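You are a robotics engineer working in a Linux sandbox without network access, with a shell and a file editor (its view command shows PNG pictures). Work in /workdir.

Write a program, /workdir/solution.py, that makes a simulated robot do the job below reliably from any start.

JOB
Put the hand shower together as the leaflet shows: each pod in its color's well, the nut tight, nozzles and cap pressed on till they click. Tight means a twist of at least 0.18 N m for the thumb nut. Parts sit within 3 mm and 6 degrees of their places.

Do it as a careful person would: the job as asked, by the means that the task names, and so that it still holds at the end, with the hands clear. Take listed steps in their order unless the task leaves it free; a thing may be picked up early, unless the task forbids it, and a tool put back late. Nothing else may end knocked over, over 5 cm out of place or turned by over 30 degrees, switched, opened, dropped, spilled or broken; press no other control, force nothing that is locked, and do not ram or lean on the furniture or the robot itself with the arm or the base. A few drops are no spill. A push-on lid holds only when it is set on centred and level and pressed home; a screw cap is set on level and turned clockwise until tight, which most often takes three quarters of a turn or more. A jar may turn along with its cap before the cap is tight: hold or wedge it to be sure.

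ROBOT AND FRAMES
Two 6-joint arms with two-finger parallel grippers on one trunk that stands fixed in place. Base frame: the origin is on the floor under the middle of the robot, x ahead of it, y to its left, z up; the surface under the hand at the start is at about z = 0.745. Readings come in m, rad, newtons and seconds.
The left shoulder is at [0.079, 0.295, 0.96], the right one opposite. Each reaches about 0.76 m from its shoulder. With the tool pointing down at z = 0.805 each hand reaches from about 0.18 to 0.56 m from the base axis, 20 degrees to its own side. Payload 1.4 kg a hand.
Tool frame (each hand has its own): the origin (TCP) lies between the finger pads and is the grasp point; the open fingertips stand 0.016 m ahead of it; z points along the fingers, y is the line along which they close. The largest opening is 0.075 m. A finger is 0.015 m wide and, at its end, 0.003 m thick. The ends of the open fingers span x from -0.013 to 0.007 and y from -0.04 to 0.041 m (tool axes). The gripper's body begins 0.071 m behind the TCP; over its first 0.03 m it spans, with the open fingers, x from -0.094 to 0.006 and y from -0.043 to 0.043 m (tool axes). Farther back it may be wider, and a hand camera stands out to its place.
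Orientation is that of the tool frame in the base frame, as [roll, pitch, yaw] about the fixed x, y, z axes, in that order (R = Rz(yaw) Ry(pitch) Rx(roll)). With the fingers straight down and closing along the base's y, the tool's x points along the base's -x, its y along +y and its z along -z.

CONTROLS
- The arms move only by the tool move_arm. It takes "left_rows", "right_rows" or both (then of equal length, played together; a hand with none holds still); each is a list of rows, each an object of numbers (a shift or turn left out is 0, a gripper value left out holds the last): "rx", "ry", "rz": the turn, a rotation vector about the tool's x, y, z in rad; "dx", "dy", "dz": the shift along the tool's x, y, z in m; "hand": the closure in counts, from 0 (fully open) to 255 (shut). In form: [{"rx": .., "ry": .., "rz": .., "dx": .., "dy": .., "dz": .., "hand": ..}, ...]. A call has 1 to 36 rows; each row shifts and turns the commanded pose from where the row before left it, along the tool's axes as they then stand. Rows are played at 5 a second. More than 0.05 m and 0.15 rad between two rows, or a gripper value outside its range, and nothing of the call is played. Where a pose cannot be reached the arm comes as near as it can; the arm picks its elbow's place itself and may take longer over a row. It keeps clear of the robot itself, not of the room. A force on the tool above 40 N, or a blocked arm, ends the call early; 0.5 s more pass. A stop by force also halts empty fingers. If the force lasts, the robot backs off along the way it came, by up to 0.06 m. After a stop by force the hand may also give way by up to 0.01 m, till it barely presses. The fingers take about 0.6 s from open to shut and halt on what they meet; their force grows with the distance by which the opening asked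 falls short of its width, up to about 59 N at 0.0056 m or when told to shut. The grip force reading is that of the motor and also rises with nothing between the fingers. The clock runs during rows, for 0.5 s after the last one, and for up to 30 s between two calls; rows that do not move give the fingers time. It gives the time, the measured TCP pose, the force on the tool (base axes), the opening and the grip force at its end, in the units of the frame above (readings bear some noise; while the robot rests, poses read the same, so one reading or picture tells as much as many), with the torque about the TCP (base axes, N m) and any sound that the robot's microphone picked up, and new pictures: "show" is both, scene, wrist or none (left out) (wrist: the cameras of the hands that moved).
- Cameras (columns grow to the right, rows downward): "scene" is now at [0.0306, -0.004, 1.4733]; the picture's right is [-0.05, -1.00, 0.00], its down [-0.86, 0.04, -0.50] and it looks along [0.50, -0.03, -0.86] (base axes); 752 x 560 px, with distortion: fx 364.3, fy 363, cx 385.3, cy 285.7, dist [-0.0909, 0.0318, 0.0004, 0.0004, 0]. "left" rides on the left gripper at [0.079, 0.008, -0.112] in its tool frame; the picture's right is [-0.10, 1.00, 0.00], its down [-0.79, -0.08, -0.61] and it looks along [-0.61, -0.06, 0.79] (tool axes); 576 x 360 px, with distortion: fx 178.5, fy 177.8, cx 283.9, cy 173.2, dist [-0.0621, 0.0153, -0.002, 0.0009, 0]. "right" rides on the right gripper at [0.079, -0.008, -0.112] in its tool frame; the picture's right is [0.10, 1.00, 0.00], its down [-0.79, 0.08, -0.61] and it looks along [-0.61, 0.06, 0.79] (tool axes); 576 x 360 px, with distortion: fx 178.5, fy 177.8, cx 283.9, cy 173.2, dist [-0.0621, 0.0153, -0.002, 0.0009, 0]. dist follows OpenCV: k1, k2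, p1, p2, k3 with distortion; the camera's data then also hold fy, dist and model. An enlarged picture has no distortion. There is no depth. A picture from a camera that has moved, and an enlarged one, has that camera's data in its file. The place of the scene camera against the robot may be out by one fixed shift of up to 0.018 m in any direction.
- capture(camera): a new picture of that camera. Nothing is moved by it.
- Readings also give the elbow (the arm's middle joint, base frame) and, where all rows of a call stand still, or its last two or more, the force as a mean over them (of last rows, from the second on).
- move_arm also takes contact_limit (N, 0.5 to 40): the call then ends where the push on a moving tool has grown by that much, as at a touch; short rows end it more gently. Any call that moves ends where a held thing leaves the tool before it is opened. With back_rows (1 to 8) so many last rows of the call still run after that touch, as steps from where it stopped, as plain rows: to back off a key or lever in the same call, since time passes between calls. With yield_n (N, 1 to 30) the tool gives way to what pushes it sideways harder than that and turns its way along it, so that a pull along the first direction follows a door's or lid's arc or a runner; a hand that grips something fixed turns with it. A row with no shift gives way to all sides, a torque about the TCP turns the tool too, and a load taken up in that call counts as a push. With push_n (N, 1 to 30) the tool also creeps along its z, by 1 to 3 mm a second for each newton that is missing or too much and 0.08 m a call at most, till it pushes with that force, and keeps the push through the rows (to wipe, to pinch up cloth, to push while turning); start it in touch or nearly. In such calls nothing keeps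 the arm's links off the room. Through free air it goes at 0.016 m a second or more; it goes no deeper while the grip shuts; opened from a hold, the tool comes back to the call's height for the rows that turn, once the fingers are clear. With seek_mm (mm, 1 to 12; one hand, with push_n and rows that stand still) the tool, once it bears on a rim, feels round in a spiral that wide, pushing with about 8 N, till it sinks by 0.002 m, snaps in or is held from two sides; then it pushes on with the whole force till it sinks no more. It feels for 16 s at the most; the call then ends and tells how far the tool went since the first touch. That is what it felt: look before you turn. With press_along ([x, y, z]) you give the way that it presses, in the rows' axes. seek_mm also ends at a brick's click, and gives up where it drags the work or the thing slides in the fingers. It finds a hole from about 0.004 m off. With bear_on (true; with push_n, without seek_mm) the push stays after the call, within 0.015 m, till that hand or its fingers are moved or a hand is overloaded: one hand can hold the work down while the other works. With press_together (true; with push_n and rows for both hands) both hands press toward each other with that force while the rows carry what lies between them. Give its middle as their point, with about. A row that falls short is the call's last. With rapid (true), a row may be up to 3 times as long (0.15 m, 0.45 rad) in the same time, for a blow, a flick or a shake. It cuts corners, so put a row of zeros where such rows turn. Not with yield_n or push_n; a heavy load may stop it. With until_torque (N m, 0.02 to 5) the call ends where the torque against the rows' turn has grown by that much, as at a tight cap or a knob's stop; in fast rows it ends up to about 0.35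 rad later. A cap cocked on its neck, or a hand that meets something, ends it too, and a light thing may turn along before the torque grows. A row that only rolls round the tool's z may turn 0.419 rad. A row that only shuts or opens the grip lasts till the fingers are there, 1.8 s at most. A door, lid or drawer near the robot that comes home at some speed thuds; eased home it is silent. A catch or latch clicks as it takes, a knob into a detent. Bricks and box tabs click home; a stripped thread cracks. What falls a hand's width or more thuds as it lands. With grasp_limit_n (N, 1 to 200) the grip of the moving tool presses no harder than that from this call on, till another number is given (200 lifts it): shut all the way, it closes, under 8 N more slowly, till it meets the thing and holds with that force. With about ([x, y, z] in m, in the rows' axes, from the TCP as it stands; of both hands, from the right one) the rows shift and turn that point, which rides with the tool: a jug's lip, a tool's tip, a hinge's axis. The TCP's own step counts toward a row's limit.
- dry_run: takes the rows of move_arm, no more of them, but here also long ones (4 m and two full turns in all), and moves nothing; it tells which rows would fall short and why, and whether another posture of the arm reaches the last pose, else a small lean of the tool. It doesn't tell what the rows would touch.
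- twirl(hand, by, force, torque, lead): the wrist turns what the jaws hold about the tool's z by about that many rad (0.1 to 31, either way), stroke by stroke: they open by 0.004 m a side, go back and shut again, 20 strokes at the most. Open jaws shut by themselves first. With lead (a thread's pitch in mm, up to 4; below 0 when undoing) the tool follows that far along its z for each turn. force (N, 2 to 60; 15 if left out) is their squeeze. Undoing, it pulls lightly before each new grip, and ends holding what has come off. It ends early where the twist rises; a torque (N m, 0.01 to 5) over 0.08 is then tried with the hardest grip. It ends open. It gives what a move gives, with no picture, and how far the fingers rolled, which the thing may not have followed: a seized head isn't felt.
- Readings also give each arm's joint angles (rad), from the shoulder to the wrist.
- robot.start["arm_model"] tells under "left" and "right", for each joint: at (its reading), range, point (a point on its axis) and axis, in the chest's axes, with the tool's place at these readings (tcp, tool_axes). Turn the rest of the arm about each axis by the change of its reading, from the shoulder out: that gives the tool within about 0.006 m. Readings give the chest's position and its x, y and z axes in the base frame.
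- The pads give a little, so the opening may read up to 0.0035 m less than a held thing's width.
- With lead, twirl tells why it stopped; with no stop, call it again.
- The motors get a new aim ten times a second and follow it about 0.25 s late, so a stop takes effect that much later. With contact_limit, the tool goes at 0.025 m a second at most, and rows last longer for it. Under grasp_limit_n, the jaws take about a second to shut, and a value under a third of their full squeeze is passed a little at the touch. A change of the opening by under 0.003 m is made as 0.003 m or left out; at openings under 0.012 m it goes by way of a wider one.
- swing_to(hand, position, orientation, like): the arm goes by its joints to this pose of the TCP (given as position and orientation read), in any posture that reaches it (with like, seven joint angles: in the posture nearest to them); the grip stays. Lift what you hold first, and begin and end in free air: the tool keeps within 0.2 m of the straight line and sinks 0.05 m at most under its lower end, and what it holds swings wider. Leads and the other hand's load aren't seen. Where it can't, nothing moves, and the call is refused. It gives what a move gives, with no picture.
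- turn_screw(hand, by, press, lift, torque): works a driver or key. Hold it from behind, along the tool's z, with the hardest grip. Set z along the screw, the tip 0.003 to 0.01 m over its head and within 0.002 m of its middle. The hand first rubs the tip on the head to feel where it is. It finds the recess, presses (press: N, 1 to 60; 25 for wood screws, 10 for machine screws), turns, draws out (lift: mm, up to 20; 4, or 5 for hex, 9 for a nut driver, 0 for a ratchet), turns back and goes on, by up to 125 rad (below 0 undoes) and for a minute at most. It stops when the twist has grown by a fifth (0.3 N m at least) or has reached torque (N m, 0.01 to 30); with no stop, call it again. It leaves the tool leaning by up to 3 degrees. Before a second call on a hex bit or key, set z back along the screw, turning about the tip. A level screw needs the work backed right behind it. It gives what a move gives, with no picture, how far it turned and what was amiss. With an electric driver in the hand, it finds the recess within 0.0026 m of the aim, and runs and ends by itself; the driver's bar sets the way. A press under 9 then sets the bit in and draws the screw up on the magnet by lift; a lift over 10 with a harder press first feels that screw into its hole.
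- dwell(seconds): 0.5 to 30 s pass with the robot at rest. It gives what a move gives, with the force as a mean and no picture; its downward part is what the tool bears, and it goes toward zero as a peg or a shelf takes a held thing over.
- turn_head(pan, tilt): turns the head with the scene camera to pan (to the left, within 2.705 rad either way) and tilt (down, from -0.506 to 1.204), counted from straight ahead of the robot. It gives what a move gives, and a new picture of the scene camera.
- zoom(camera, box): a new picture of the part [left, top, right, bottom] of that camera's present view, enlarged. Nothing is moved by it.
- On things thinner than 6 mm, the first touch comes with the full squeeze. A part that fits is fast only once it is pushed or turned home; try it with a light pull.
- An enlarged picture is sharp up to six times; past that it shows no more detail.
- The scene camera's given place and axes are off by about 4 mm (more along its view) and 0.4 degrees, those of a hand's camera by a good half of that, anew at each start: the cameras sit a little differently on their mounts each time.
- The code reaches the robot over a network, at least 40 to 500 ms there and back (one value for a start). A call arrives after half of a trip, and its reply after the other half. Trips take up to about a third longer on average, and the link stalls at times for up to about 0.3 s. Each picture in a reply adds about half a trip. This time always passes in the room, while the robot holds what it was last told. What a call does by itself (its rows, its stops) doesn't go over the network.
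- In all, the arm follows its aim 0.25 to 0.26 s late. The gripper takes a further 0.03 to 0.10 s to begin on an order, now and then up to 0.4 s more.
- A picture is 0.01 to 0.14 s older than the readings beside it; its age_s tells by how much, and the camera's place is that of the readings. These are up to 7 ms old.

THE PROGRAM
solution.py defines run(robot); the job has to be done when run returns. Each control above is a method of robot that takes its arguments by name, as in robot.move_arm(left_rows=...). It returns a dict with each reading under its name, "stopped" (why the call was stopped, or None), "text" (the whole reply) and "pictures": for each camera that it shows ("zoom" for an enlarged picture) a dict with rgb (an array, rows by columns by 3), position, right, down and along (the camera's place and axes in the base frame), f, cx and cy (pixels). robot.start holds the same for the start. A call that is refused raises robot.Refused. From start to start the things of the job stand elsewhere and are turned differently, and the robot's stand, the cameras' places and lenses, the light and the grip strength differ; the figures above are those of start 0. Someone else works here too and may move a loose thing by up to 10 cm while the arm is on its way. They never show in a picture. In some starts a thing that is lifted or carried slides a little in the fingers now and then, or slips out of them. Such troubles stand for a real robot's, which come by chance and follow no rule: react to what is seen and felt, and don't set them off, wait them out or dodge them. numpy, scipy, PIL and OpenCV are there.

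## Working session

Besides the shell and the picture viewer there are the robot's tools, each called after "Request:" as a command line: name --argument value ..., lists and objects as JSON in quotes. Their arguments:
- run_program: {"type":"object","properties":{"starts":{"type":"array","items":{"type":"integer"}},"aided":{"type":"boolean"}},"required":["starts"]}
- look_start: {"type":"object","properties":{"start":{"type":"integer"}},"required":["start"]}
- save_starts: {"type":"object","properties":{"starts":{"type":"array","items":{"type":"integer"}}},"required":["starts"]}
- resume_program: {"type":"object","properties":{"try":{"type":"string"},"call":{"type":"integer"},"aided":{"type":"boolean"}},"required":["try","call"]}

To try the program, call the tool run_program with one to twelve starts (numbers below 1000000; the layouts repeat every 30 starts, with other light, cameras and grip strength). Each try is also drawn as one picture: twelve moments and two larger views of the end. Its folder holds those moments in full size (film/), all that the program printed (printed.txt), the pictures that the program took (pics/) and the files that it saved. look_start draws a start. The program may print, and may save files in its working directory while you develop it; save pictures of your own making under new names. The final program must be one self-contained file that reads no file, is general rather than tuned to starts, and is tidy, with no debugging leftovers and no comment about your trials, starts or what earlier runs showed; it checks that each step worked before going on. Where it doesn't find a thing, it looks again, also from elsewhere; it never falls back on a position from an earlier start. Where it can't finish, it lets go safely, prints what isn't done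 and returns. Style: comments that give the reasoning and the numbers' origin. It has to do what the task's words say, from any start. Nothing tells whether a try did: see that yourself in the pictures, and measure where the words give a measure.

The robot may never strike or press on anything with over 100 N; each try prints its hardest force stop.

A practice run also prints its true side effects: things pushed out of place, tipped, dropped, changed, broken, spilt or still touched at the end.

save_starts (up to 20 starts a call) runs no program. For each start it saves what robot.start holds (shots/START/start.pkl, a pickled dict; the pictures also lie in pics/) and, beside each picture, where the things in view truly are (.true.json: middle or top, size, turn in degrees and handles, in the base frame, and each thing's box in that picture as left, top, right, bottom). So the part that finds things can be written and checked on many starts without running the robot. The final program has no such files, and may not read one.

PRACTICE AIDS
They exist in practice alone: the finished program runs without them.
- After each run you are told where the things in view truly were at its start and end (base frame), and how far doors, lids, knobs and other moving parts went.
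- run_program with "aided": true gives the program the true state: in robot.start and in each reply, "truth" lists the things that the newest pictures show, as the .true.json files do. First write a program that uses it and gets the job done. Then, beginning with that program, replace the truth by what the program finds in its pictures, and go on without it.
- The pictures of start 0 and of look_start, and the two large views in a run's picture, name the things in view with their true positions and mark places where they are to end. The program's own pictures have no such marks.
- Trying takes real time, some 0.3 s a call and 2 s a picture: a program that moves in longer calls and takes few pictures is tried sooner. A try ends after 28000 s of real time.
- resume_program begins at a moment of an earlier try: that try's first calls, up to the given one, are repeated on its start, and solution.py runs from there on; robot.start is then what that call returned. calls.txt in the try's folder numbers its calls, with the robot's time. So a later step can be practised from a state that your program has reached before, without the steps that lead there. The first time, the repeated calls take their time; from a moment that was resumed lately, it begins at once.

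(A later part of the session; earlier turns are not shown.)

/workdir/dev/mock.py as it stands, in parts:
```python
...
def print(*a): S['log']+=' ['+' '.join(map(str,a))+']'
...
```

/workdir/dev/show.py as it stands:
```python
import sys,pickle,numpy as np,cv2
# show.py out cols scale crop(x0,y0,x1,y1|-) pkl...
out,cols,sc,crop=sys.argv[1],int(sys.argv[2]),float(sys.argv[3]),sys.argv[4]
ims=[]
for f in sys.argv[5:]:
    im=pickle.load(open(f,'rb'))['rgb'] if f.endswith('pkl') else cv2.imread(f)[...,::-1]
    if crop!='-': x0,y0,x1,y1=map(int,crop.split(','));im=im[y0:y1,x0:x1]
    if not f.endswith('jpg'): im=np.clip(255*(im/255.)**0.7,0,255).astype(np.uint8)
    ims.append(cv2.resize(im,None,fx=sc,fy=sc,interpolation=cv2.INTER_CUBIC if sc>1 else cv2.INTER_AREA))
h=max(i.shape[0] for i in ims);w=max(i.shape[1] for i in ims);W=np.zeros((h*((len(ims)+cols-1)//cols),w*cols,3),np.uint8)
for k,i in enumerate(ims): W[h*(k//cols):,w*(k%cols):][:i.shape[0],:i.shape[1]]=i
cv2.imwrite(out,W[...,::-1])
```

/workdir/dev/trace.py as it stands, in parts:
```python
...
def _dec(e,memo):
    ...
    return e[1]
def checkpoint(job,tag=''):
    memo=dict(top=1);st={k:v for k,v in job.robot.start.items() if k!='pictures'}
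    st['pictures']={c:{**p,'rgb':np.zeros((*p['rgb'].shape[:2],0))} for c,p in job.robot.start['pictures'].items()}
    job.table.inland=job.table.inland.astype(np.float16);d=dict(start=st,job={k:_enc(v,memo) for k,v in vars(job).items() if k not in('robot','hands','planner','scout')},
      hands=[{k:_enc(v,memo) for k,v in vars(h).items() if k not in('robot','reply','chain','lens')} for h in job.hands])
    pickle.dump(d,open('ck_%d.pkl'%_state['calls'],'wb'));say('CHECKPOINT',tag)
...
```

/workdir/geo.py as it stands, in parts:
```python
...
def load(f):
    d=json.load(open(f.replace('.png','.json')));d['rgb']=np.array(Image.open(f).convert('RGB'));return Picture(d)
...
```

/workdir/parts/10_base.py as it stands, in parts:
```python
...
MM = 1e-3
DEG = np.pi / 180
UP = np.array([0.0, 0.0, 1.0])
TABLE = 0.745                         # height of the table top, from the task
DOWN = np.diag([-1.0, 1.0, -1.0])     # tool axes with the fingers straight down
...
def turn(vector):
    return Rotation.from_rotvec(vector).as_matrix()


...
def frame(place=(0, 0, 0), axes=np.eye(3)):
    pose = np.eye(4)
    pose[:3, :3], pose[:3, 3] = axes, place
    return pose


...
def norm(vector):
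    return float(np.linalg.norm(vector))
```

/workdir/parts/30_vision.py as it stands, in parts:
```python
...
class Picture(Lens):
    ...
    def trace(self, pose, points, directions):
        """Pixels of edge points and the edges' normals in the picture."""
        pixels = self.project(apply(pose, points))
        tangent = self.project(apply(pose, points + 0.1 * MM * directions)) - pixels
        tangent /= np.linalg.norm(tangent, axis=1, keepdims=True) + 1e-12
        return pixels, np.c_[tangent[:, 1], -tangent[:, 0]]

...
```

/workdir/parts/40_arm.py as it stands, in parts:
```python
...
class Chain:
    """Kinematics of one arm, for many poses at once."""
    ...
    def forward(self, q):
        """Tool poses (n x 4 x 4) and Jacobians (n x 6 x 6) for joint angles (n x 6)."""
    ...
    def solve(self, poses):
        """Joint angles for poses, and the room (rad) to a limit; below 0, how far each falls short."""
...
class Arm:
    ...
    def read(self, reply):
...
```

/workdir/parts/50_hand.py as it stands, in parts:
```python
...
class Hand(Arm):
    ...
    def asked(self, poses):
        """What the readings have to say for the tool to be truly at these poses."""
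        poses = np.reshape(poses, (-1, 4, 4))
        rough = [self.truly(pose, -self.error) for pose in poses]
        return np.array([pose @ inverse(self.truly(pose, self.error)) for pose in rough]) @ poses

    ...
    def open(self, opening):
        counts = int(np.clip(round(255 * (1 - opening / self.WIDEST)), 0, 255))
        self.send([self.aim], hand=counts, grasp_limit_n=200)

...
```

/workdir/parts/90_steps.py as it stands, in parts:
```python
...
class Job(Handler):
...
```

```bash
cd /workdir && grep -n "PRINT\|STOPPED\|CHECKPOINT" runs/024_start115/log.txt | cut -c1-150; awk '$1>=95 && $1<=215' runs/024_start115/log.txt | cut -c1-190
```

```text
3:  9     7  CHECKPOINT survey 
44: 47    78  CHECKPOINT place_body 
86: 74   124  CHECKPOINT assemble white pod
110: 93   163  PRINT Trouble: the black pod has shifted in the fingers.
119: 96   175  PRINT Trouble: the black pod has shifted in the fingers.
148:128   234    STOPPED stopped in row 5 (right hand): the force on the tool passed its limit at 40 N (the readings are from after the stop); the com
152:129   236  PRINT Trouble: stopped in row 5 (right hand): the force on the tool passed its limit at 40 N (the readings are from after the stop); th
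187:166   301  PRINT Trouble: the black pod cannot be set down as it is held.
251:221   404  CHECKPOINT assemble black pod
286:246   457  CHECKPOINT assemble orange pod
349:290   543  CHECKPOINT assemble spacer ring
409:338   627  CHECKPOINT assemble spreader plate
464:372   696  CHECKPOINT assemble rotor
494:400   751     STOPPED stopped in row 7 (right hand): the held thing left the tool; the commanded pose is now the measured one
499:401   752  PRINT Trouble: stopped in row 7 (right hand): the held thing left the tool; the commanded pose is now the measured one.
545:444   825  CHECKPOINT assemble face plate
597:477   889  CHECKPOINT assemble thumb nut
660:561  1138  CHECKPOINT tighten thumb nut
831:659  1333  PRINT Trouble: the nozzle does not go home.
851:679  1367  PRINT Trouble: the nozzle is not where it was.
867:697  1396  PRINT Trouble: the nozzle is not where it was.
883:715  1426  PRINT Trouble: the nozzle is not where it was.
897:731  1452  PRINT Trouble: the nozzle is not where it was.
913:749  1483  PRINT Trouble: the nozzle is not where it was.
916:753  1493  PRINT Not done: nozzle, nozzle, nozzle, nozzle, cap
 95   175    travel right to [ 551.9 -116.8   84.5] tcp[ 546.7 -117.2   70.9] foot[ 545.9 -117.4   41.3] lean 1.7 F[ 2.0  0.5 -0.6] Mz 0.01 w 26.5
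 96   175    feel q0.27 n110 dx [ 2.3 -0.2  0.4  0.0 -0.5 -0.0] grip [ 1.2  0.1 29.5]
 96   175    feel q0.28 n109 dx [ 2.6 -0.2 -0.0  0.1 -0.5 -0.0] grip [ 1.2  0.1 29.5]
 96   175   !! put Trouble('the black pod has shifted in the fingers')
 96   175  !! withdraw Trouble('the black pod has shifted in the fingers')
 96   175  PRINT Trouble: the black pod has shifted in the fingers.
 96   175  withdraw
 97   178   move to [ 547.4 -118.0  134.9] tcp[ 580.9 -105.3  143.7] foot[ 584.6 -103.9  114.5] lean 7.5 F[-6.0 -1.7 -1.9] Mz 0.03 w 26.5
 97   178   put right T[ 551.9 -116.6]
 98   180    travel right to [ 551.9 -116.8   84.5] tcp[ 555.1 -113.4   86.2] foot[ 555.5 -113.0   56.7] lean 0.8 F[ 2.2  1.1 -0.7] Mz 0.02 w 26.5
 99   180    feel q0.29 n109 dx [ 2.3 -0.2  0.5  0.0 -0.2 -0.0] grip [ 1.2  0.1 29.5]
 99   180    feel q0.30 n109 dx [ 2.4 -0.2  0.4  0.1 -0.2 -0.0] grip [ 3.5 -0.1 29.9]
100   182    move to [ 553.4 -118.7   38.0] tcp[ 551.7 -117.0   38.0] foot[ 550.1 -114.9    7.9] lean 0.2 F[-0.6  0.0  2.2] Mz -0.04 w 26.5
101   184    move to [ 553.4 -118.7   25.0] tcp[ 554.3 -116.0   27.8] foot[ 553.0 -113.8   -2.3] lean 0.3 F[-0.1  0.7  0.2] Mz -0.04 w 26.5
104   188    move to [ 554.3 -114.9   58.2] tcp[ 554.4 -114.1   56.1] F[3.9 0.8 0.3] Mz 0.01 w 35.6
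105   188    measure black pod q0.85 n155 dx [-0.5  1.3 -0.0  1.8 -4.9  2.5 -0.7  0.9 -0.1] at [ 552.5 -112.5] -179.9 err [ 12.7 -10.9  -5.2   5.4  -0.5   2.1]
105   188  survey
113   196   find  13 spreader plate@[669.4 480.5] spacer ring@[642.2 322.1] rotor@[453.9 295.6] body@[365.3  39.9] face plate@[ 760.4 -258.5] black pod@[ 539.1 -109.4] orange pod@[347.8 145.
113   196  assemble
113   196   take right black pod@[ 539.1 -109.4] (-0.6394,0,1)
113   196    approach right black pod@[ 539.1 -109.4] [ 539.9 -110.0   28.5]
114   212     travel right to [ 539.9 -110.0   57.5] tcp[ 543.5 -107.7   61.3] F[0.3 0.4 0.2] Mz -0.01 w 35.6
116   213     measure black pod q0.81 n156 dx [ 7.7 -0.8  0.0 -4.2  0.5  1.1 -0.1  0.1 -0.1] at [ 546.9 -110.3] 0.0 err [  8.5 -10.4  -4.1   5.4  -0.4   2.0]
117   216    move to [ 547.7 -110.9   28.5] tcp[ 550.9 -109.1   31.7] F[ 2.2 -0.1  0.0] Mz 0.00 w 41.6
118   216    measure black pod q0.67 n156 dx [ 1.7  0.1 -0.0 -2.6 -0.2 -0.2  0.1  0.1 -0.1] at [ 548.6 -110.1] 0.0 err [  5.9 -10.6  -4.3   5.4  -0.3   1.8]
119   219    move to [ 547.2 -111.9   26.4] tcp[ 546.9 -110.0   26.0] F[-2.0  0.3 -0.2] Mz 0.09 w 41.6
120   219    measure black pod q0.69 n156 dx [-0.5 -0.6 -0.0  0.4  0.3 -0.0  0.0  0.1  0.0] at [ 548.0 -110.7] 0.0 err [  6.3 -10.2  -4.3   5.5  -0.2   1.8]
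121   223    inch [ 1.3 -0.9] tcp[ 547.1 -110.3   23.2] F[3.5 1.3 0.2] Mz -0.01 w 41.6
122   225    move to [ 547.6 -112.8   27.4] tcp[ 546.6 -110.5   27.9] F[ 3.0  1.5 -1.6] Mz 0.01 w 41.6
123   225    measure black pod q0.67 n156 dx [ 0.6  0.1 -0.0 -0.2 -0.0  0.0  0.0  0.1  0.0] at [ 548.6 -110.7] -0.0 err [  6.0 -10.3  -4.3   5.5  -0.1   1.8]
124   229    inch [ 2.8 -0.4] tcp[ 549.0 -109.8   28.4] F[-3.9 -1.3 -0.5] Mz 0.01 w 41.6
125   230    shut tcp[ 551.2 -109.2   30.7] F[ 0.1 -0.1  0.9] Mz -0.02 w 26.5
126   232    move to [ 551.2 -109.2   75.7] tcp[ 571.0 -102.3   79.2] foot[ 572.9 -100.2   48.7] lean 5.4 F[-9.8 -4.3 -1.8] Mz 0.05 w 26.5
127   232    feel q0.83 n109 dx [ 0.7 -0.2  0.7 -0.0  0.8  0.0] grip [ 2.3 -0.2 31.3]
128   234    STOPPED stopped in row 5 (right hand): the force on the tool passed its limit at 40 N (the readings are from after the stop); the commanded pose is now the measured one
128   234    TEXT move_arm ['stopped in row 5 (right hand): the force on the tool passed its limit at 40 N (the readings are from after the stop); the commanded pose is now the measured one'
129   236   !! travel Stopped('stopped in row 5 (right hand): the force on the tool passed its limit at 40 N (the readings are from after the stop); the commanded pose is n
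129   236  !! assemble Stopped('stopped in row 5 (right hand): the force on the tool passed its limit at 40 N (the readings are from after the stop); the commanded pose is n
129   236  PRINT Trouble: stopped in row 5 (right hand): the force on the tool passed its limit at 40 N (the readings are from after the stop); the commanded pose is now the measured one.
129   236  withdraw
130   238   move to [ 538.7 -115.2  136.7] tcp[ 554.0 -109.4  137.0] foot[ 555.5 -107.1  105.7] lean 5.3 F[3.1 0.4 0.0] Mz -0.01 w 26.5
130   238   put right T[ 548.6 -110.7]
131   241    travel right to [ 549.0 -112.1   86.4] tcp[ 548.8 -110.5   82.6] foot[ 548.5 -109.1   51.2] lean 0.1 F[ 2.5  1.2 -1.0] Mz 0.01 w 26.5
132   241    feel q0.80 n110 dx [ 0.0  0.0  0.0 -0.0  0.1  0.0] grip [ 2.3 -0.2 31.3]
133   243    move to [ 549.0 -112.1   39.4] tcp[ 547.7 -110.4   41.0] foot[ 547.4 -109.0    9.6] lean 0.0 F[-0.3  0.3  1.0] Mz 0.03 w 26.5
134   245    move to [ 549.0 -112.1   26.4] tcp[ 549.7 -110.1   30.3] foot[ 549.5 -108.5   -1.1] lean 0.5 F[ 1.1 -0.6  3.6] Mz 0.03 w 26.5
137   249    move to [ 549.4 -109.1   61.3] tcp[ 548.4 -109.1   58.8] F[ 0.3 -0.3 -1.0] Mz 0.01 w 35.6
138   249    measure black pod q0.79 n156 dx [ 0.1 -0.0 -0.0 -0.1  0.0 -1.7  0.1 -0.3 -0.0] at [ 549.5 -108.5] -30.0 err [  5.9 -10.2  -6.1   5.6  -0.3   1.8]
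138   249  survey
146   257   find  13 spreader plate@[669.4 480.5] spacer ring@[642.2 322.1] rotor@[453.9 295.6] body@[365.3  39.9] face plate@[ 760.4 -258.4] black pod@[ 543.7 -105.1] orange pod@[347.8 145.
146   257  assemble
146   257   take right black pod@[ 543.7 -105.1] (-0.9034,0,1)
146   257    approach right black pod@[ 543.7 -105.1] [ 544.4 -105.9   28.5]
147   273     travel right to [ 544.4 -105.9   57.5] tcp[ 549.1 -104.3   61.8] F[ 0.8  1.0 -0.8] Mz 0.02 w 35.6
149   274     measure black pod q0.75 n157 dx [ 4.6 -1.0  0.0 -2.3  0.5  0.8 -0.0 -0.1  0.1] at [ 548.4 -106.1] 0.0 err [ 3.6 -9.7 -5.2  5.5 -0.4  1.9]
150   277    move to [ 549.0 -106.9   28.5] tcp[ 550.7 -106.0   28.7] F[-2.3 -0.3  0.4] Mz 0.01 w 42.6
151   277    measure black pod q0.71 n156 dx [-0.1 -0.2  0.0  0.1  0.3  0.3 -0.0 -0.0 -0.0] at [ 548.3 -106.3] 0.0 err [ 3.8 -9.4 -4.9  5.5 -0.4  1.9]
152   281    inch [-1.8 -0.5] tcp[ 550.1 -106.0   30.9] F[-3.6 -1.7 -0.5] Mz -0.02 w 42.6
153   283    move to [ 547.7 -107.7   28.4] tcp[ 544.7 -107.7   22.2] F[-2.6 -0.4 -0.7] Mz -0.01 w 42.6
154   283    measure black pod q0.69 n156 dx [-0.6 -0.9 -0.0  0.4  0.6 -0.3  0.1 -0.0 -0.0] at [ 547.7 -107.3] 0.0 err [ 4.1 -8.9 -5.2  5.6 -0.4  1.8]
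155   286    move to [ 548.9 -108.4   30.9] tcp[ 544.0 -108.2   22.0] F[-2.2 -0.7 -1.5] Mz -0.02 w 42.6
156   286    measure black pod q0.67 n156 dx [-0.0 -0.5 -0.0  0.0  0.2 -0.2  0.0  0.0 -0.0] at [ 547.7 -107.7] -0.0 err [ 4.1 -8.7 -5.4  5.6 -0.4  1.8]
157   288    move to [ 550.0 -108.8   32.5] tcp[ 552.5 -105.5   37.2] F[-0.6 -0.6  0.1] Mz -0.03 w 42.6
158   288    measure black pod q0.72 n156 dx [ 0.9  0.4  0.0 -0.3 -0.2  0.6 -0.0  0.1  0.0] at [ 548.5 -107.3] -0.0 err [ 3.9 -8.8 -4.8  5.6 -0.3  1.8]
159   291    move to [ 550.0 -109.0   30.8] tcp[ 548.5 -108.1   28.9] F[-3.2 -1.1 -1.0] Mz -0.03 w 42.6
160   291    measure black pod q0.67 n156 dx [-0.5 -0.2 -0.0  0.1  0.1 -0.3  0.0  0.0 -0.0] at [ 548.0 -107.5] -0.0 err [ 4.0 -8.8 -5.1  5.7 -0.3  1.8]
161   295    inch [-1.5  0.2] tcp[ 550.8 -105.8   35.6] F[0.2 0.8 0.4] Mz -0.01 w 42.6
162   297    move to [ 549.6 -109.2   30.7] tcp[ 544.5 -109.0   22.5] F[-2.1 -0.3 -0.9] Mz -0.01 w 42.6
163   297    measure black pod q0.66 n156 dx [-0.2 -0.1 -0.0  0.0  0.0 -0.3  0.0 -0.1 -0.0] at [ 547.8 -107.6] -0.0 err [ 4.0 -8.7 -5.3  5.7 -0.4  1.8]
164   299    shut tcp[ 545.1 -108.6   22.9] F[-1.0 -0.2 -0.5] Mz 0.06 w 26.8
165   301    move to [ 545.1 -108.6   67.9] tcp[ 544.4 -107.4   71.8] foot[ 544.7 -108.4   48.9] lean 0.1 F[2.4 0.2 0.2] Mz 0.00 w 26.8
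166   301    feel q0.79 n87 dx [ 1.2  0.2  0.1  0.1 -0.6  0.0] grip [ 0.1  0.2 22.9]
166   301  !! assemble Trouble('the black pod cannot be set down as it is held')
166   301  PRINT Trouble: the black pod cannot be set down as it is held.
166   301  withdraw
167   304   move to [ 536.1 -111.8  128.1] tcp[ 561.6 -102.1  133.5] foot[ 564.1 -101.1  110.7] lean 7.1 F[ 1.0  1.1 -1.6] Mz 0.01 w 26.8
167   304   put right T[ 547.8 -107.6]
168   312    travel right to [ 547.6 -107.2   77.9] tcp[ 546.9 -108.8   73.5] foot[ 547.0 -109.2   50.6] lean 0.5 F[-1.1 -1.7 -1.1] Mz 0.03 w 26.8
169   312    feel q0.79 n89 dx [ 0.0 -0.0 -0.0  0.1 -0.0  0.0] grip [ 0.1  0.2 22.9]
170   314    move to [ 547.6 -107.2   30.9] tcp[ 546.8 -107.1   31.7] foot[ 547.0 -107.6    8.8] lean 0.1 F[0.1 0.2 0.9] Mz 0.00 w 26.8
171   316    move to [ 547.6 -107.2   17.9] tcp[ 548.8 -105.8   21.9] foot[ 549.2 -106.2   -1.0] lean 0.4 F[1.3 0.3 4.6] Mz -0.03 w 26.8
174   320    move to [ 550.9 -105.1   55.9] tcp[ 551.1 -106.1   54.8] F[ 3.1  2.0 -0.5] Mz -0.01 w 35.6
175   320    measure black pod q0.83 n156 dx [ 0.3 -0.8 -0.0 -0.6  1.5 -0.3  0.3 -0.4  0.1] at [ 549.5 -107.0] 165.0 err [ 3.4 -7.2 -5.7  6.0 -0.8  1.9]
175   320  survey
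183   329   find  13 spreader plate@[669.4 480.5] spacer ring@[642.2 322.1] rotor@[453.9 295.6] body@[365.3  39.9] face plate@[ 760.4 -258.5] black pod@[ 556.0 -109.9] orange pod@[347.8 145.
183   329  assemble
183   329   take right black pod@[ 556.0 -109.9] (1.952,0,1)
183   329    approach right black pod@[ 556.0 -109.9] [ 555.6 -109.0   28.5]
184   346     travel right to [ 555.6 -109.0   57.5] tcp[ 560.1 -107.2   60.6] F[3.0 1.8 1.2] Mz 0.03 w 35.6
186   347     measure black pod q0.81 n156 dx [-3.0  2.3 -0.0  1.3 -1.0 -0.2 -0.2 -0.0 -0.1] at [ 552.9 -107.6] -0.0 err [ 4.8 -8.2 -5.9  5.9 -0.8  1.8]
187   350    move to [ 552.6 -106.7   28.5] tcp[ 554.2 -106.1   31.3] F[-2.2 -1.1 -0.3] Mz -0.04 w 41.6
188   350    measure black pod q0.73 n156 dx [-0.8 -0.4  0.0  1.1  0.6  0.6 -0.1  0.1 -0.0] at [ 552.1 -108.1] -0.0 err [ 5.9 -7.7 -5.4  5.7 -0.7  1.8]
189   353    move to [ 550.7 -107.6   26.6] tcp[ 549.3 -108.5   22.1] F[-1.6 -1.2 -1.6] Mz 0.02 w 41.6
190   353    measure black pod q0.74 n156 dx [-0.9 -0.5 -0.0  0.6  0.3 -0.6  0.1 -0.0 -0.0] at [ 551.2 -108.6] -0.0 err [ 6.5 -7.3 -6.0  5.8 -0.8  1.8]
191   356    move to [ 550.7 -107.5   29.2] tcp[ 550.7 -107.1   25.2] F[ 4.5  1.8 -0.7] Mz 0.02 w 41.6
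192   356    measure black pod q0.75 n149 dx [ 0.5  0.2 -0.0 -0.2 -0.1 -0.3  0.0  0.0 -0.0] at [ 551.6 -108.4] -0.0 err [ 6.3 -7.4 -6.3  5.9 -0.8  1.8]
193   358    move to [ 551.2 -107.5   30.1] tcp[ 550.6 -108.2   29.1] F[-2.7 -1.6 -0.6] Mz 0.02 w 41.6
194   358    measure black pod q0.72 n156 dx [-0.8 -0.2  0.0  0.3  0.0  0.6 -0.0  0.0  0.0] at [ 550.8 -108.6] -0.0 err [ 6.5 -7.4 -5.7  5.8 -0.7  1.8]
195   362    inch [0.5 1.6] tcp[ 552.8 -106.2   33.2] F[-0.3  0.3  0.6] Mz 0.00 w 41.6
196   365    move to [ 550.5 -107.5   30.0] tcp[ 552.0 -106.4   31.6] F[ 0.7  0.0 -0.7] Mz 0.00 w 41.6
197   365    measure black pod q0.72 n156 dx [ 0.1  0.4 -0.0 -0.0 -0.1  0.0 -0.0  0.0  0.0] at [ 550.9 -108.2] -0.0 err [ 6.5 -7.5 -5.7  5.8 -0.7  1.8]
198   367    move to [ 550.3 -107.4   29.4] tcp[ 550.1 -107.5   27.7] F[-2.0 -2.3 -1.0] Mz 0.02 w 41.6
199   367    measure black pod q0.71 n156 dx [-1.4 -1.0  0.0  0.3  0.2  0.2 -0.0  0.0 -0.0] at [ 549.5 -109.2] -0.0 err [ 6.8 -7.3 -5.5  5.8 -0.7  1.8]
200   369    shut tcp[ 550.9 -107.0   28.1] F[ 0.1 -0.1 -0.2] Mz 0.02 w 26.5
201   372    move to [ 550.9 -107.0   73.1] tcp[ 549.8 -108.0   69.5] foot[ 549.9 -109.6   41.4] lean 0.9 F[ 3.0  1.5 -0.5] Mz -0.01 w 26.5
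202   372    feel q0.83 n97 dx [-1.2  0.1 -0.2 -0.1  0.4  0.0] grip [ 0.3  0.1 27.9]
203   376   travel right to [356.7  66.7 116.9] tcp[356.8  67.4 113.4] foot[356.4  67.0  85.5] lean 0.7 F[1.9 2.8 0.6] Mz 0.04 w 26.5
204   376   feel q0.66 n98 dx [ 0.1 -0.0 -0.1  0.0  0.1 -0.0] grip [ 0.3  0.0 27.8]
205   376   measure body q0.68 n1420 dx [-8.8  5.7 -0.0  1.6 -1.2 -3.0  0.5 -0.6  1.0] at [356.4  45.6] 258.0 err [ 8.4 -8.5 -8.5  6.3 -1.3  2.8]
205   376   slides_home right black pod
206   381    move to [348.8  73.7  46.3] tcp[350.7  75.3  47.9] foot[350.6  75.3  20.1] lean 0.2 F[ 0.0 -0.8 -0.6] Mz 0.04 w 26.5
207   381     feel q0.59 n97 dx [ 0.1  0.0 -0.0 -0.0 -0.0  0.0] grip [ 0.4  0.1 27.8]
207   381     measure body q0.67 n381 dx [-0.7  0.5  0.3  1.9 -1.3  0.1  0.3 -0.6  0.1] at [355.8  46.1] 258.3 err [10.2 -9.8 -8.4  6.6 -1.9  2.9]
207   381    gauge [-4.2  0.4] h 20.1 tcp[351.1  72.7  47.9] foot[351.1  72.2  20.1] lean 0.5 F[ 0.0 -0.8 -0.6] Mz 0.04 w 26.5
208   386    inch [-2.5  3.0] tcp[352.0  78.5  51.7] foot[351.8  78.6  23.9] lean 0.7 F[0.0 0.0 0.7] Mz 0.00 w 26.5
209   386     feel q0.61 n97 dx [-0.0 -0.0  0.0 -0.0  0.0  0.0] grip [ 0.4  0.0 27.8]
209   386     measure body q0.72 n421 dx [-0.1  0.2  0.1  0.1 -0.1  0.5  0.1 -0.1 -0.0] at [355.7  46.2] 258.4 err [10.3 -9.9 -7.9  6.7 -2.0  2.9]
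209   386    gauge [-3.6 -4.8] h 24.2 tcp[350.5  77.6  52.1] foot[350.4  77.6  24.2] lean 0.5 F[0.0 0.0 0.7] Mz 0.00 w 26.5
210   389    move to [346.9  73.9  45.2] tcp[347.8  73.6  44.0] foot[347.7  73.2  16.1] lean 0.4 F[0.6 1.5 0.1] Mz 0.02 w 26.5
211   389     feel q0.56 n97 dx [-0.1  0.0  0.2 -0.0  0.1  0.0] grip [ 0.3  0.1 28.0]
211   389     measure body q0.72 n321 dx [ 0.2  0.3 -0.1 -0.1 -0.1 -0.6  0.1  0.0  0.0] at [355.9  46.5] 258.3 err [ 10.2 -10.1  -8.5   6.8  -2.0   2.9]
211   389    gauge [0.7 0.9] h 15.5 tcp[346.5  72.6  43.5] foot[346.3  72.2  15.5] lean 0.6 F[0.6 1.5 0.1] Mz 0.02 w 26.5
212   393    inch [1.4 1.9] tcp[349.1  75.2  44.6] foot[349.0  75.0  16.6] lean 0.2 F[ 1.3  1.3 -0.5] Mz 0.02 w 26.5
213   393     feel q0.60 n96 dx [ 0.1 -0.0 -0.2  0.0  0.0 -0.0] grip [ 0.4  0.1 27.8]
213   393     measure body q0.73 n332 dx [ 0.1 -0.3  0.1 -0.0  0.1  0.1  0.0 -0.0 -0.0] at [356.0  46.2] 258.3 err [10.2 -9.9 -8.4  6.8 -2.0  2.9]
213   393    gauge [-0.5 -1.2] h 17.0 tcp[347.7  74.3  44.8] foot[347.6  74.0  17.0] lean 0.3 F[ 1.3  1.3 -0.5] Mz 0.02 w 26.5
214   396    dip 0.01051 [ 0.4  0.1 27.8] tcp[347.5  73.6  36.1] foot[347.2  72.9   8.3] lean 1.1 F[-1.6 -2.6  1.3] Mz -0.01 w 26.5
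215   396     feel q0.52 n98 dx [-0.1 -0.0  0.0 -0.0  0.0  0.0] grip [ 0.3  0.0 27.8]
215   396     measure body q0.73 n272 dx [-0.6 -0.3  0.1  0.2  0.1  1.2 -0.1 -0.1 -0.0] at [355.4  45.9] 258.4 err [10.4 -9.8 -7.2  6.7 -2.1  2.9]
215   396    gauge [0.6 0.4] h 9.7 tcp[346.2  72.6  37.6] foot[345.9  72.1   9.7] lean 1.1 F[-1.6 -2.6  1.3] Mz -0.01 w 26.5
```

```bash
cd /workdir && cat > dev/k1.py <<'EOF'
import glob,pickle,sys
exec(''.join(open(f).read() for f in sorted(glob.glob('/workdir/parts/*.py'))))
np.set_printoptions(precision=3,suppress=True,linewidth=200)
st=pickle.load(open('shots/25/start.pkl','rb'))
c=Chain(st,'right')
print(c.at,'\n',c.limits.T,'\n',c.point,'\n',c.axis,'\n',c.tool)
# wrist distance vs elbow
for q3 in np.linspace(c.limits[2,0],c.limits[2,1],24):
    q=c.at.copy();q[2]=q3
    P,J=c.forward(q)
    R=turn((q3-c.at[2])*c.axis[2]);w=c.point[2]+R@(c.point[3]-c.point[2])
    print('%.2f %.4f'%(q3,norm(w-c.point[1])),np.linalg.svd(J[0])[1][-1])
EOF
./py dev/k1.py; grep -n "" runs/024_start115/calls.txt | sed -n '124,131p' | cut -c1-400; ls runs/024_start115
```

```text
[0.488 0.183 1.494 1.462 1.562 0.477] 
 [[-2.583 -1.536  0.035 -1.536  0.035 -2.059]
 [ 3.019  2.059  3.054  1.536  3.107  2.059]] 
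 [[ 0.06  -0.3    0.919]
 [ 0.078 -0.291  0.96 ]
 [ 0.12  -0.268  1.219]
 [ 0.341 -0.151  1.253]
 [ 0.376 -0.132  1.179]
 [ 0.341 -0.151  1.144]] 
 [[ 0.     0.     1.   ]
 [-0.468  0.883  0.   ]
 [-0.468  0.883  0.   ]
 [-0.468  0.883  0.   ]
 [-0.883 -0.468 -0.002]
 [-0.002  0.009 -1.   ]] 
 [[-1.    -0.011 -0.002  0.297]
 [-0.011  1.     0.009 -0.15 ]
 [ 0.002  0.009 -1.     1.013]
 [ 0.     0.     0.     1.   ]]
0.03 0.5136 0.02097011651711137
0.17 0.5159 0.007530681674515545
0.30 0.5161 0.005930112693561865
0.43 0.5140 0.019363319341524108
0.56 0.5097 0.03272020869975984
0.69 0.5032 0.04595215089052957
0.82 0.4945 0.05901049696080279
0.95 0.4837 0.07184646708719641
1.09 0.4708 0.08441105294288552
1.22 0.4559 0.09665493881163806
1.35 0.4391 0.10852843964998506
1.48 0.4203 0.11998143883414168
1.61 0.3998 0.13096326798820818
1.74 0.3775 0.14142235206882336
1.87 0.3536 0.15130502185036004
2.00 0.3282 0.16055095964941976
2.14 0.3013 0.16906381377655075
2.27 0.2732 0.15411819743534227
2.40 0.2439 0.1345202018991596
2.53 0.2136 0.11331853710562906
2.66 0.1824 0.09093707209031514
2.79 0.1504 0.0678196902697248
2.92 0.1178 0.04441415474184247
3.05 0.0848 0.021157888813702452
124:124 228.8 s move_arm
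125:125 230.3 s move_arm
126:126 232.4 s move_arm
127:127 232.6 s zoom
128:128 234.5 s move_arm
129:129 235.5 s swing_to
130:130 238.2 s move_arm
131:131 241.0 s move_arm
calls.txt
ck_221.pkl
ck_246.pkl
ck_290.pkl
ck_338.pkl
ck_372.pkl
ck_444.pkl
ck_47.pkl
ck_477.pkl
ck_561.pkl
ck_74.pkl
ck_9.pkl
film
film.png
fit
log.txt
pics
printed.txt
solution.py
```

```bash
cd /workdir && cat > dev/lib.py <<'EOF'
import glob,pickle,sys,json
exec(''.join(open(f).read() for f in sorted(glob.glob('/workdir/parts/*.py'))))
np.set_printoptions(precision=3,suppress=True,linewidth=200)
say=lambda *a:None;handstate=lambda h:''
_src=open('/workdir/dev/trace.py').read()
exec(_src[_src.index('_KINDS='):_src.index('def checkpoint')])
def load(path):
    d=pickle.load(open(path,'rb'))
    class R:
        start=d['start']
        class Refused(Exception): pass
    job=Job(R);memo={h.side:h for h in job.hands}
    for k,e in d['job'].items():
        v=_dec(e,memo)
        if k=='table': vars(job.table).update(vars(v))
        else: setattr(job,k,v)
    for h,hd in zip(job.hands,d['hands']): vars(h).update({k:_dec(e,memo) for k,e in hd.items()})
    return job
EOF
cat > dev/k2.py <<'EOF'
exec(open('/workdir/dev/lib.py').read())
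job=load('runs/024_start115/ck_74.pkl');h=job.hands[1]
h.error=np.array([6.0,-10.3,-4.3,5.5,-0.1,1.8])*[MM,MM,MM,DEG,DEG,DEG]
for z in (28,40,50,60,70,75.7,85,100,135):
    P=frame((.5512,-.1092,TABLE+z*MM),turn(UP*-0.6394)@DOWN)
    q,room=h.chain.solve(h.asked(P));print(z,q,room,(h.chain.forward(q)[0]-h.asked(P))[0,:3,3]*1e3)
EOF
./py dev/k2.py
```

```text
28 [[0.319 1.278 0.596 1.172 1.564 0.991]] [0.364] [-0. -0. -0.]
40 [[0.319 1.272 0.56  1.214 1.564 0.991]] [0.322] [-0. -0. -0.]
50 [[0.319 1.272 0.521 1.253 1.564 0.991]] [0.283] [-0.001 -0.    -0.   ]
60 [[0.319 1.278 0.469 1.299 1.564 0.991]] [0.237] [-0. -0. -0.]
70 [[0.319 1.297 0.392 1.358 1.564 0.991]] [0.178] [-0.001 -0.    -0.   ]
75.7 [[0.319 1.325 0.311 1.41  1.564 0.991]] [0.126] [-0. -0. -0.]
85 [[0.319 1.357 0.211 1.479 1.564 0.991]] [-0.024] [-1.642 -0.543 -0.329]
100 [[0.319 1.525 0.035 1.536 1.564 0.991]] [-0.005] [ -8.017  -2.65  -57.235]
135 [[0.319 1.104 0.535 1.374 1.564 0.991]] [-0.118] [-11.548  -3.818  -5.168]
```

```bash
cd /workdir && awk '$1>=74 && $1<=94' runs/024_start115/log.txt | cut -c1-190; ls runs/024_start115/fit | tr '\n' ' ' | cut -c1-600; ./py dev/show.py v/a.png 3 1 - runs/024_start115/fit/{090,093,096,099,105,127}.jpg
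```

```text
 74   124   measure body q0.60 n1597 dx [-1.0  0.3 -0.3  0.1 -0.0  0.8  0.1 -0.0  0.0] at [364.4  36.7] -100.5 err [ 8.2 10.5 -3.9  2.6  1.3 -0.3]
 74   124   inspect white pod q0.74 n128 [-0.2 -0.3  0.2  0.0] model h 6.0
 74   124  CHECKPOINT assemble white pod
 74   124  assemble
 74   124   take right black pod@[ 552.2 -121.1] (2.166,0,1)
 74   124    approach right black pod@[ 552.2 -121.1] [ 551.7 -120.2   28.5]
 77   141     travel right to [ 551.7 -120.2   57.5] tcp[ 553.8 -118.1   59.2] F[ 0.6 -0.6 -0.1] Mz 0.01 w 74.9
 79   142     calibrate q0.66 n136 [ 2.3 -0.0 -5.8 -0.6 -0.4  0.1]
 81   143     measure black pod q0.83 n115 dx [  0.2   4.4  -0.0  -0.5 -13.5  -6.7   5.4  -1.2  -0.0] at [ 552.4 -116.6] -0.0 err [ 7.0 -2.3 -6.7  5.4 -1.2 -0.0]
 82   147    move to [ 551.8 -115.8   28.5] tcp[ 550.9 -116.1   28.9] F[-0.9  0.6 -0.3] Mz 0.00 w 42.1
 83   147    measure black pod q0.73 n156 dx [-0.5  0.1 -0.0  1.8 -0.3  0.5  0.1  0.1 -0.0] at [ 551.9 -116.6] -0.0 err [ 8.8 -2.6 -6.2  5.5 -1.1 -0.0]
 84   150    inch [-0.1  2.4] tcp[ 551.7 -114.7   29.1] F[-1.4 -1.4 -0.7] Mz 0.01 w 42.1
 85   152    shut tcp[ 552.4 -114.9   29.2] F[-0.7 -0.5 -0.1] Mz -0.01 w 26.5
 86   154    move to [ 552.4 -114.9   74.2] tcp[ 552.4 -115.5   70.9] foot[ 553.0 -116.5   41.7] lean 0.2 F[ 0.6  0.3 -1.0] Mz 0.03 w 26.5
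 87   154    feel q0.88 n104 dx [-0.3  0.1  0.3  0.1  0.9 -0.0] grip [ 1.2  0.1 29.4]
 88   158   travel right to [355.1  63.3 118.5] tcp[353.6  63.8 115.7] foot[353.4  63.5  86.3] lean 0.4 F[-0.1 -0.5 -0.7] Mz 0.03 w 26.5
 89   158   feel q0.72 n105 dx [-0.0  0.0  0.1  0.1  0.2 -0.0] grip [ 1.2  0.1 29.5]
 90   158   measure body q0.67 n1382 dx [-5.9 10.8 -2.0  2.2 -3.4 -1.6  0.7 -0.3  2.2] at [358.5  47.5] -102.5 err [10.9 -6.0 -7.8  6.1 -1.4  2.2]
 90   158   slides_home right black pod
 91   163    move to [351.1  75.7  48.0] tcp[348.3  74.2  41.1] foot[348.3  73.3  11.5] lean 1.5 F[ 0.0 -0.4  0.1] Mz 0.00 w 26.5
 92   163     feel q0.10 n108 dx [ 1.8 -0.0  0.9 -0.0 -0.1  0.0] grip [ 1.2  0.1 29.5]
 93   163     feel q0.13 n117 dx [ 3.6  0.3  2.0  0.0 -0.1 -0.0] grip [ 1.2  0.1 29.5]
 93   163     feel q0.29 n115 dx [11.7 -1.1 -1.9 -0.2 -1.0  0.0] grip [ 1.2  0.1 29.5]
 93   163    !! gauge Trouble('the black pod has shifted in the fingers')
 93   163   !! slides_home Trouble('the black pod has shifted in the fingers')
 93   163  !! assemble Trouble('the black pod has shifted in the fingers')
 93   163  PRINT Trouble: the black pod has shifted in the fingers.
 93   163  withdraw
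 94   167   move to [346.6  73.1 134.9] tcp[346.3  72.7 133.4] foot[346.2  71.8 103.9] lean 1.4 F[1.2 2.0 1.6] Mz 0.02 w 26.5
 94   167   put right T[ 551.9 -116.6]
012.jpg 012.pkl 014.jpg 014.pkl 017.jpg 017.pkl 019.jpg 019.pkl 022.jpg 022.pkl 024.jpg 024.pkl 030.jpg 030.pkl 033.jpg 033.pkl 035.jpg 035.pkl 039.jpg 039.pkl 041.jpg 041.pkl 047.jpg 047.pkl 050.jpg 050.pkl 052.jpg 052.pkl 055.jpg 055.pkl 057.jpg 057.pkl 058.jpg 058.pkl 060.jpg 060.pkl 062.jpg 062.pkl 064.jpg 064.pkl 066.jpg 066.pkl 068.jpg 068.pkl 070.jpg 070.pkl 074.jpg 074.pkl 079.jpg 079.pkl 081.jpg 081.pkl 083.jpg 083.pkl 087.jpg 087.pkl 089.jpg 089.pkl 090.jpg 090.pkl 092.jpg 092.pkl 093.jpg 093.pkl 096.jpg 096.pkl 099.jpg 099.pkl 105.jpg 105.pkl 116.jpg 116.pkl 118.jpg 118.pkl 120.jpg 
```

```bash
cd /workdir && ./py dev/show.py v/a.png 3 0.9 - runs/024_start115/fit/{087,089,090,092,093,096}.jpg
```

```text
(no output)
```

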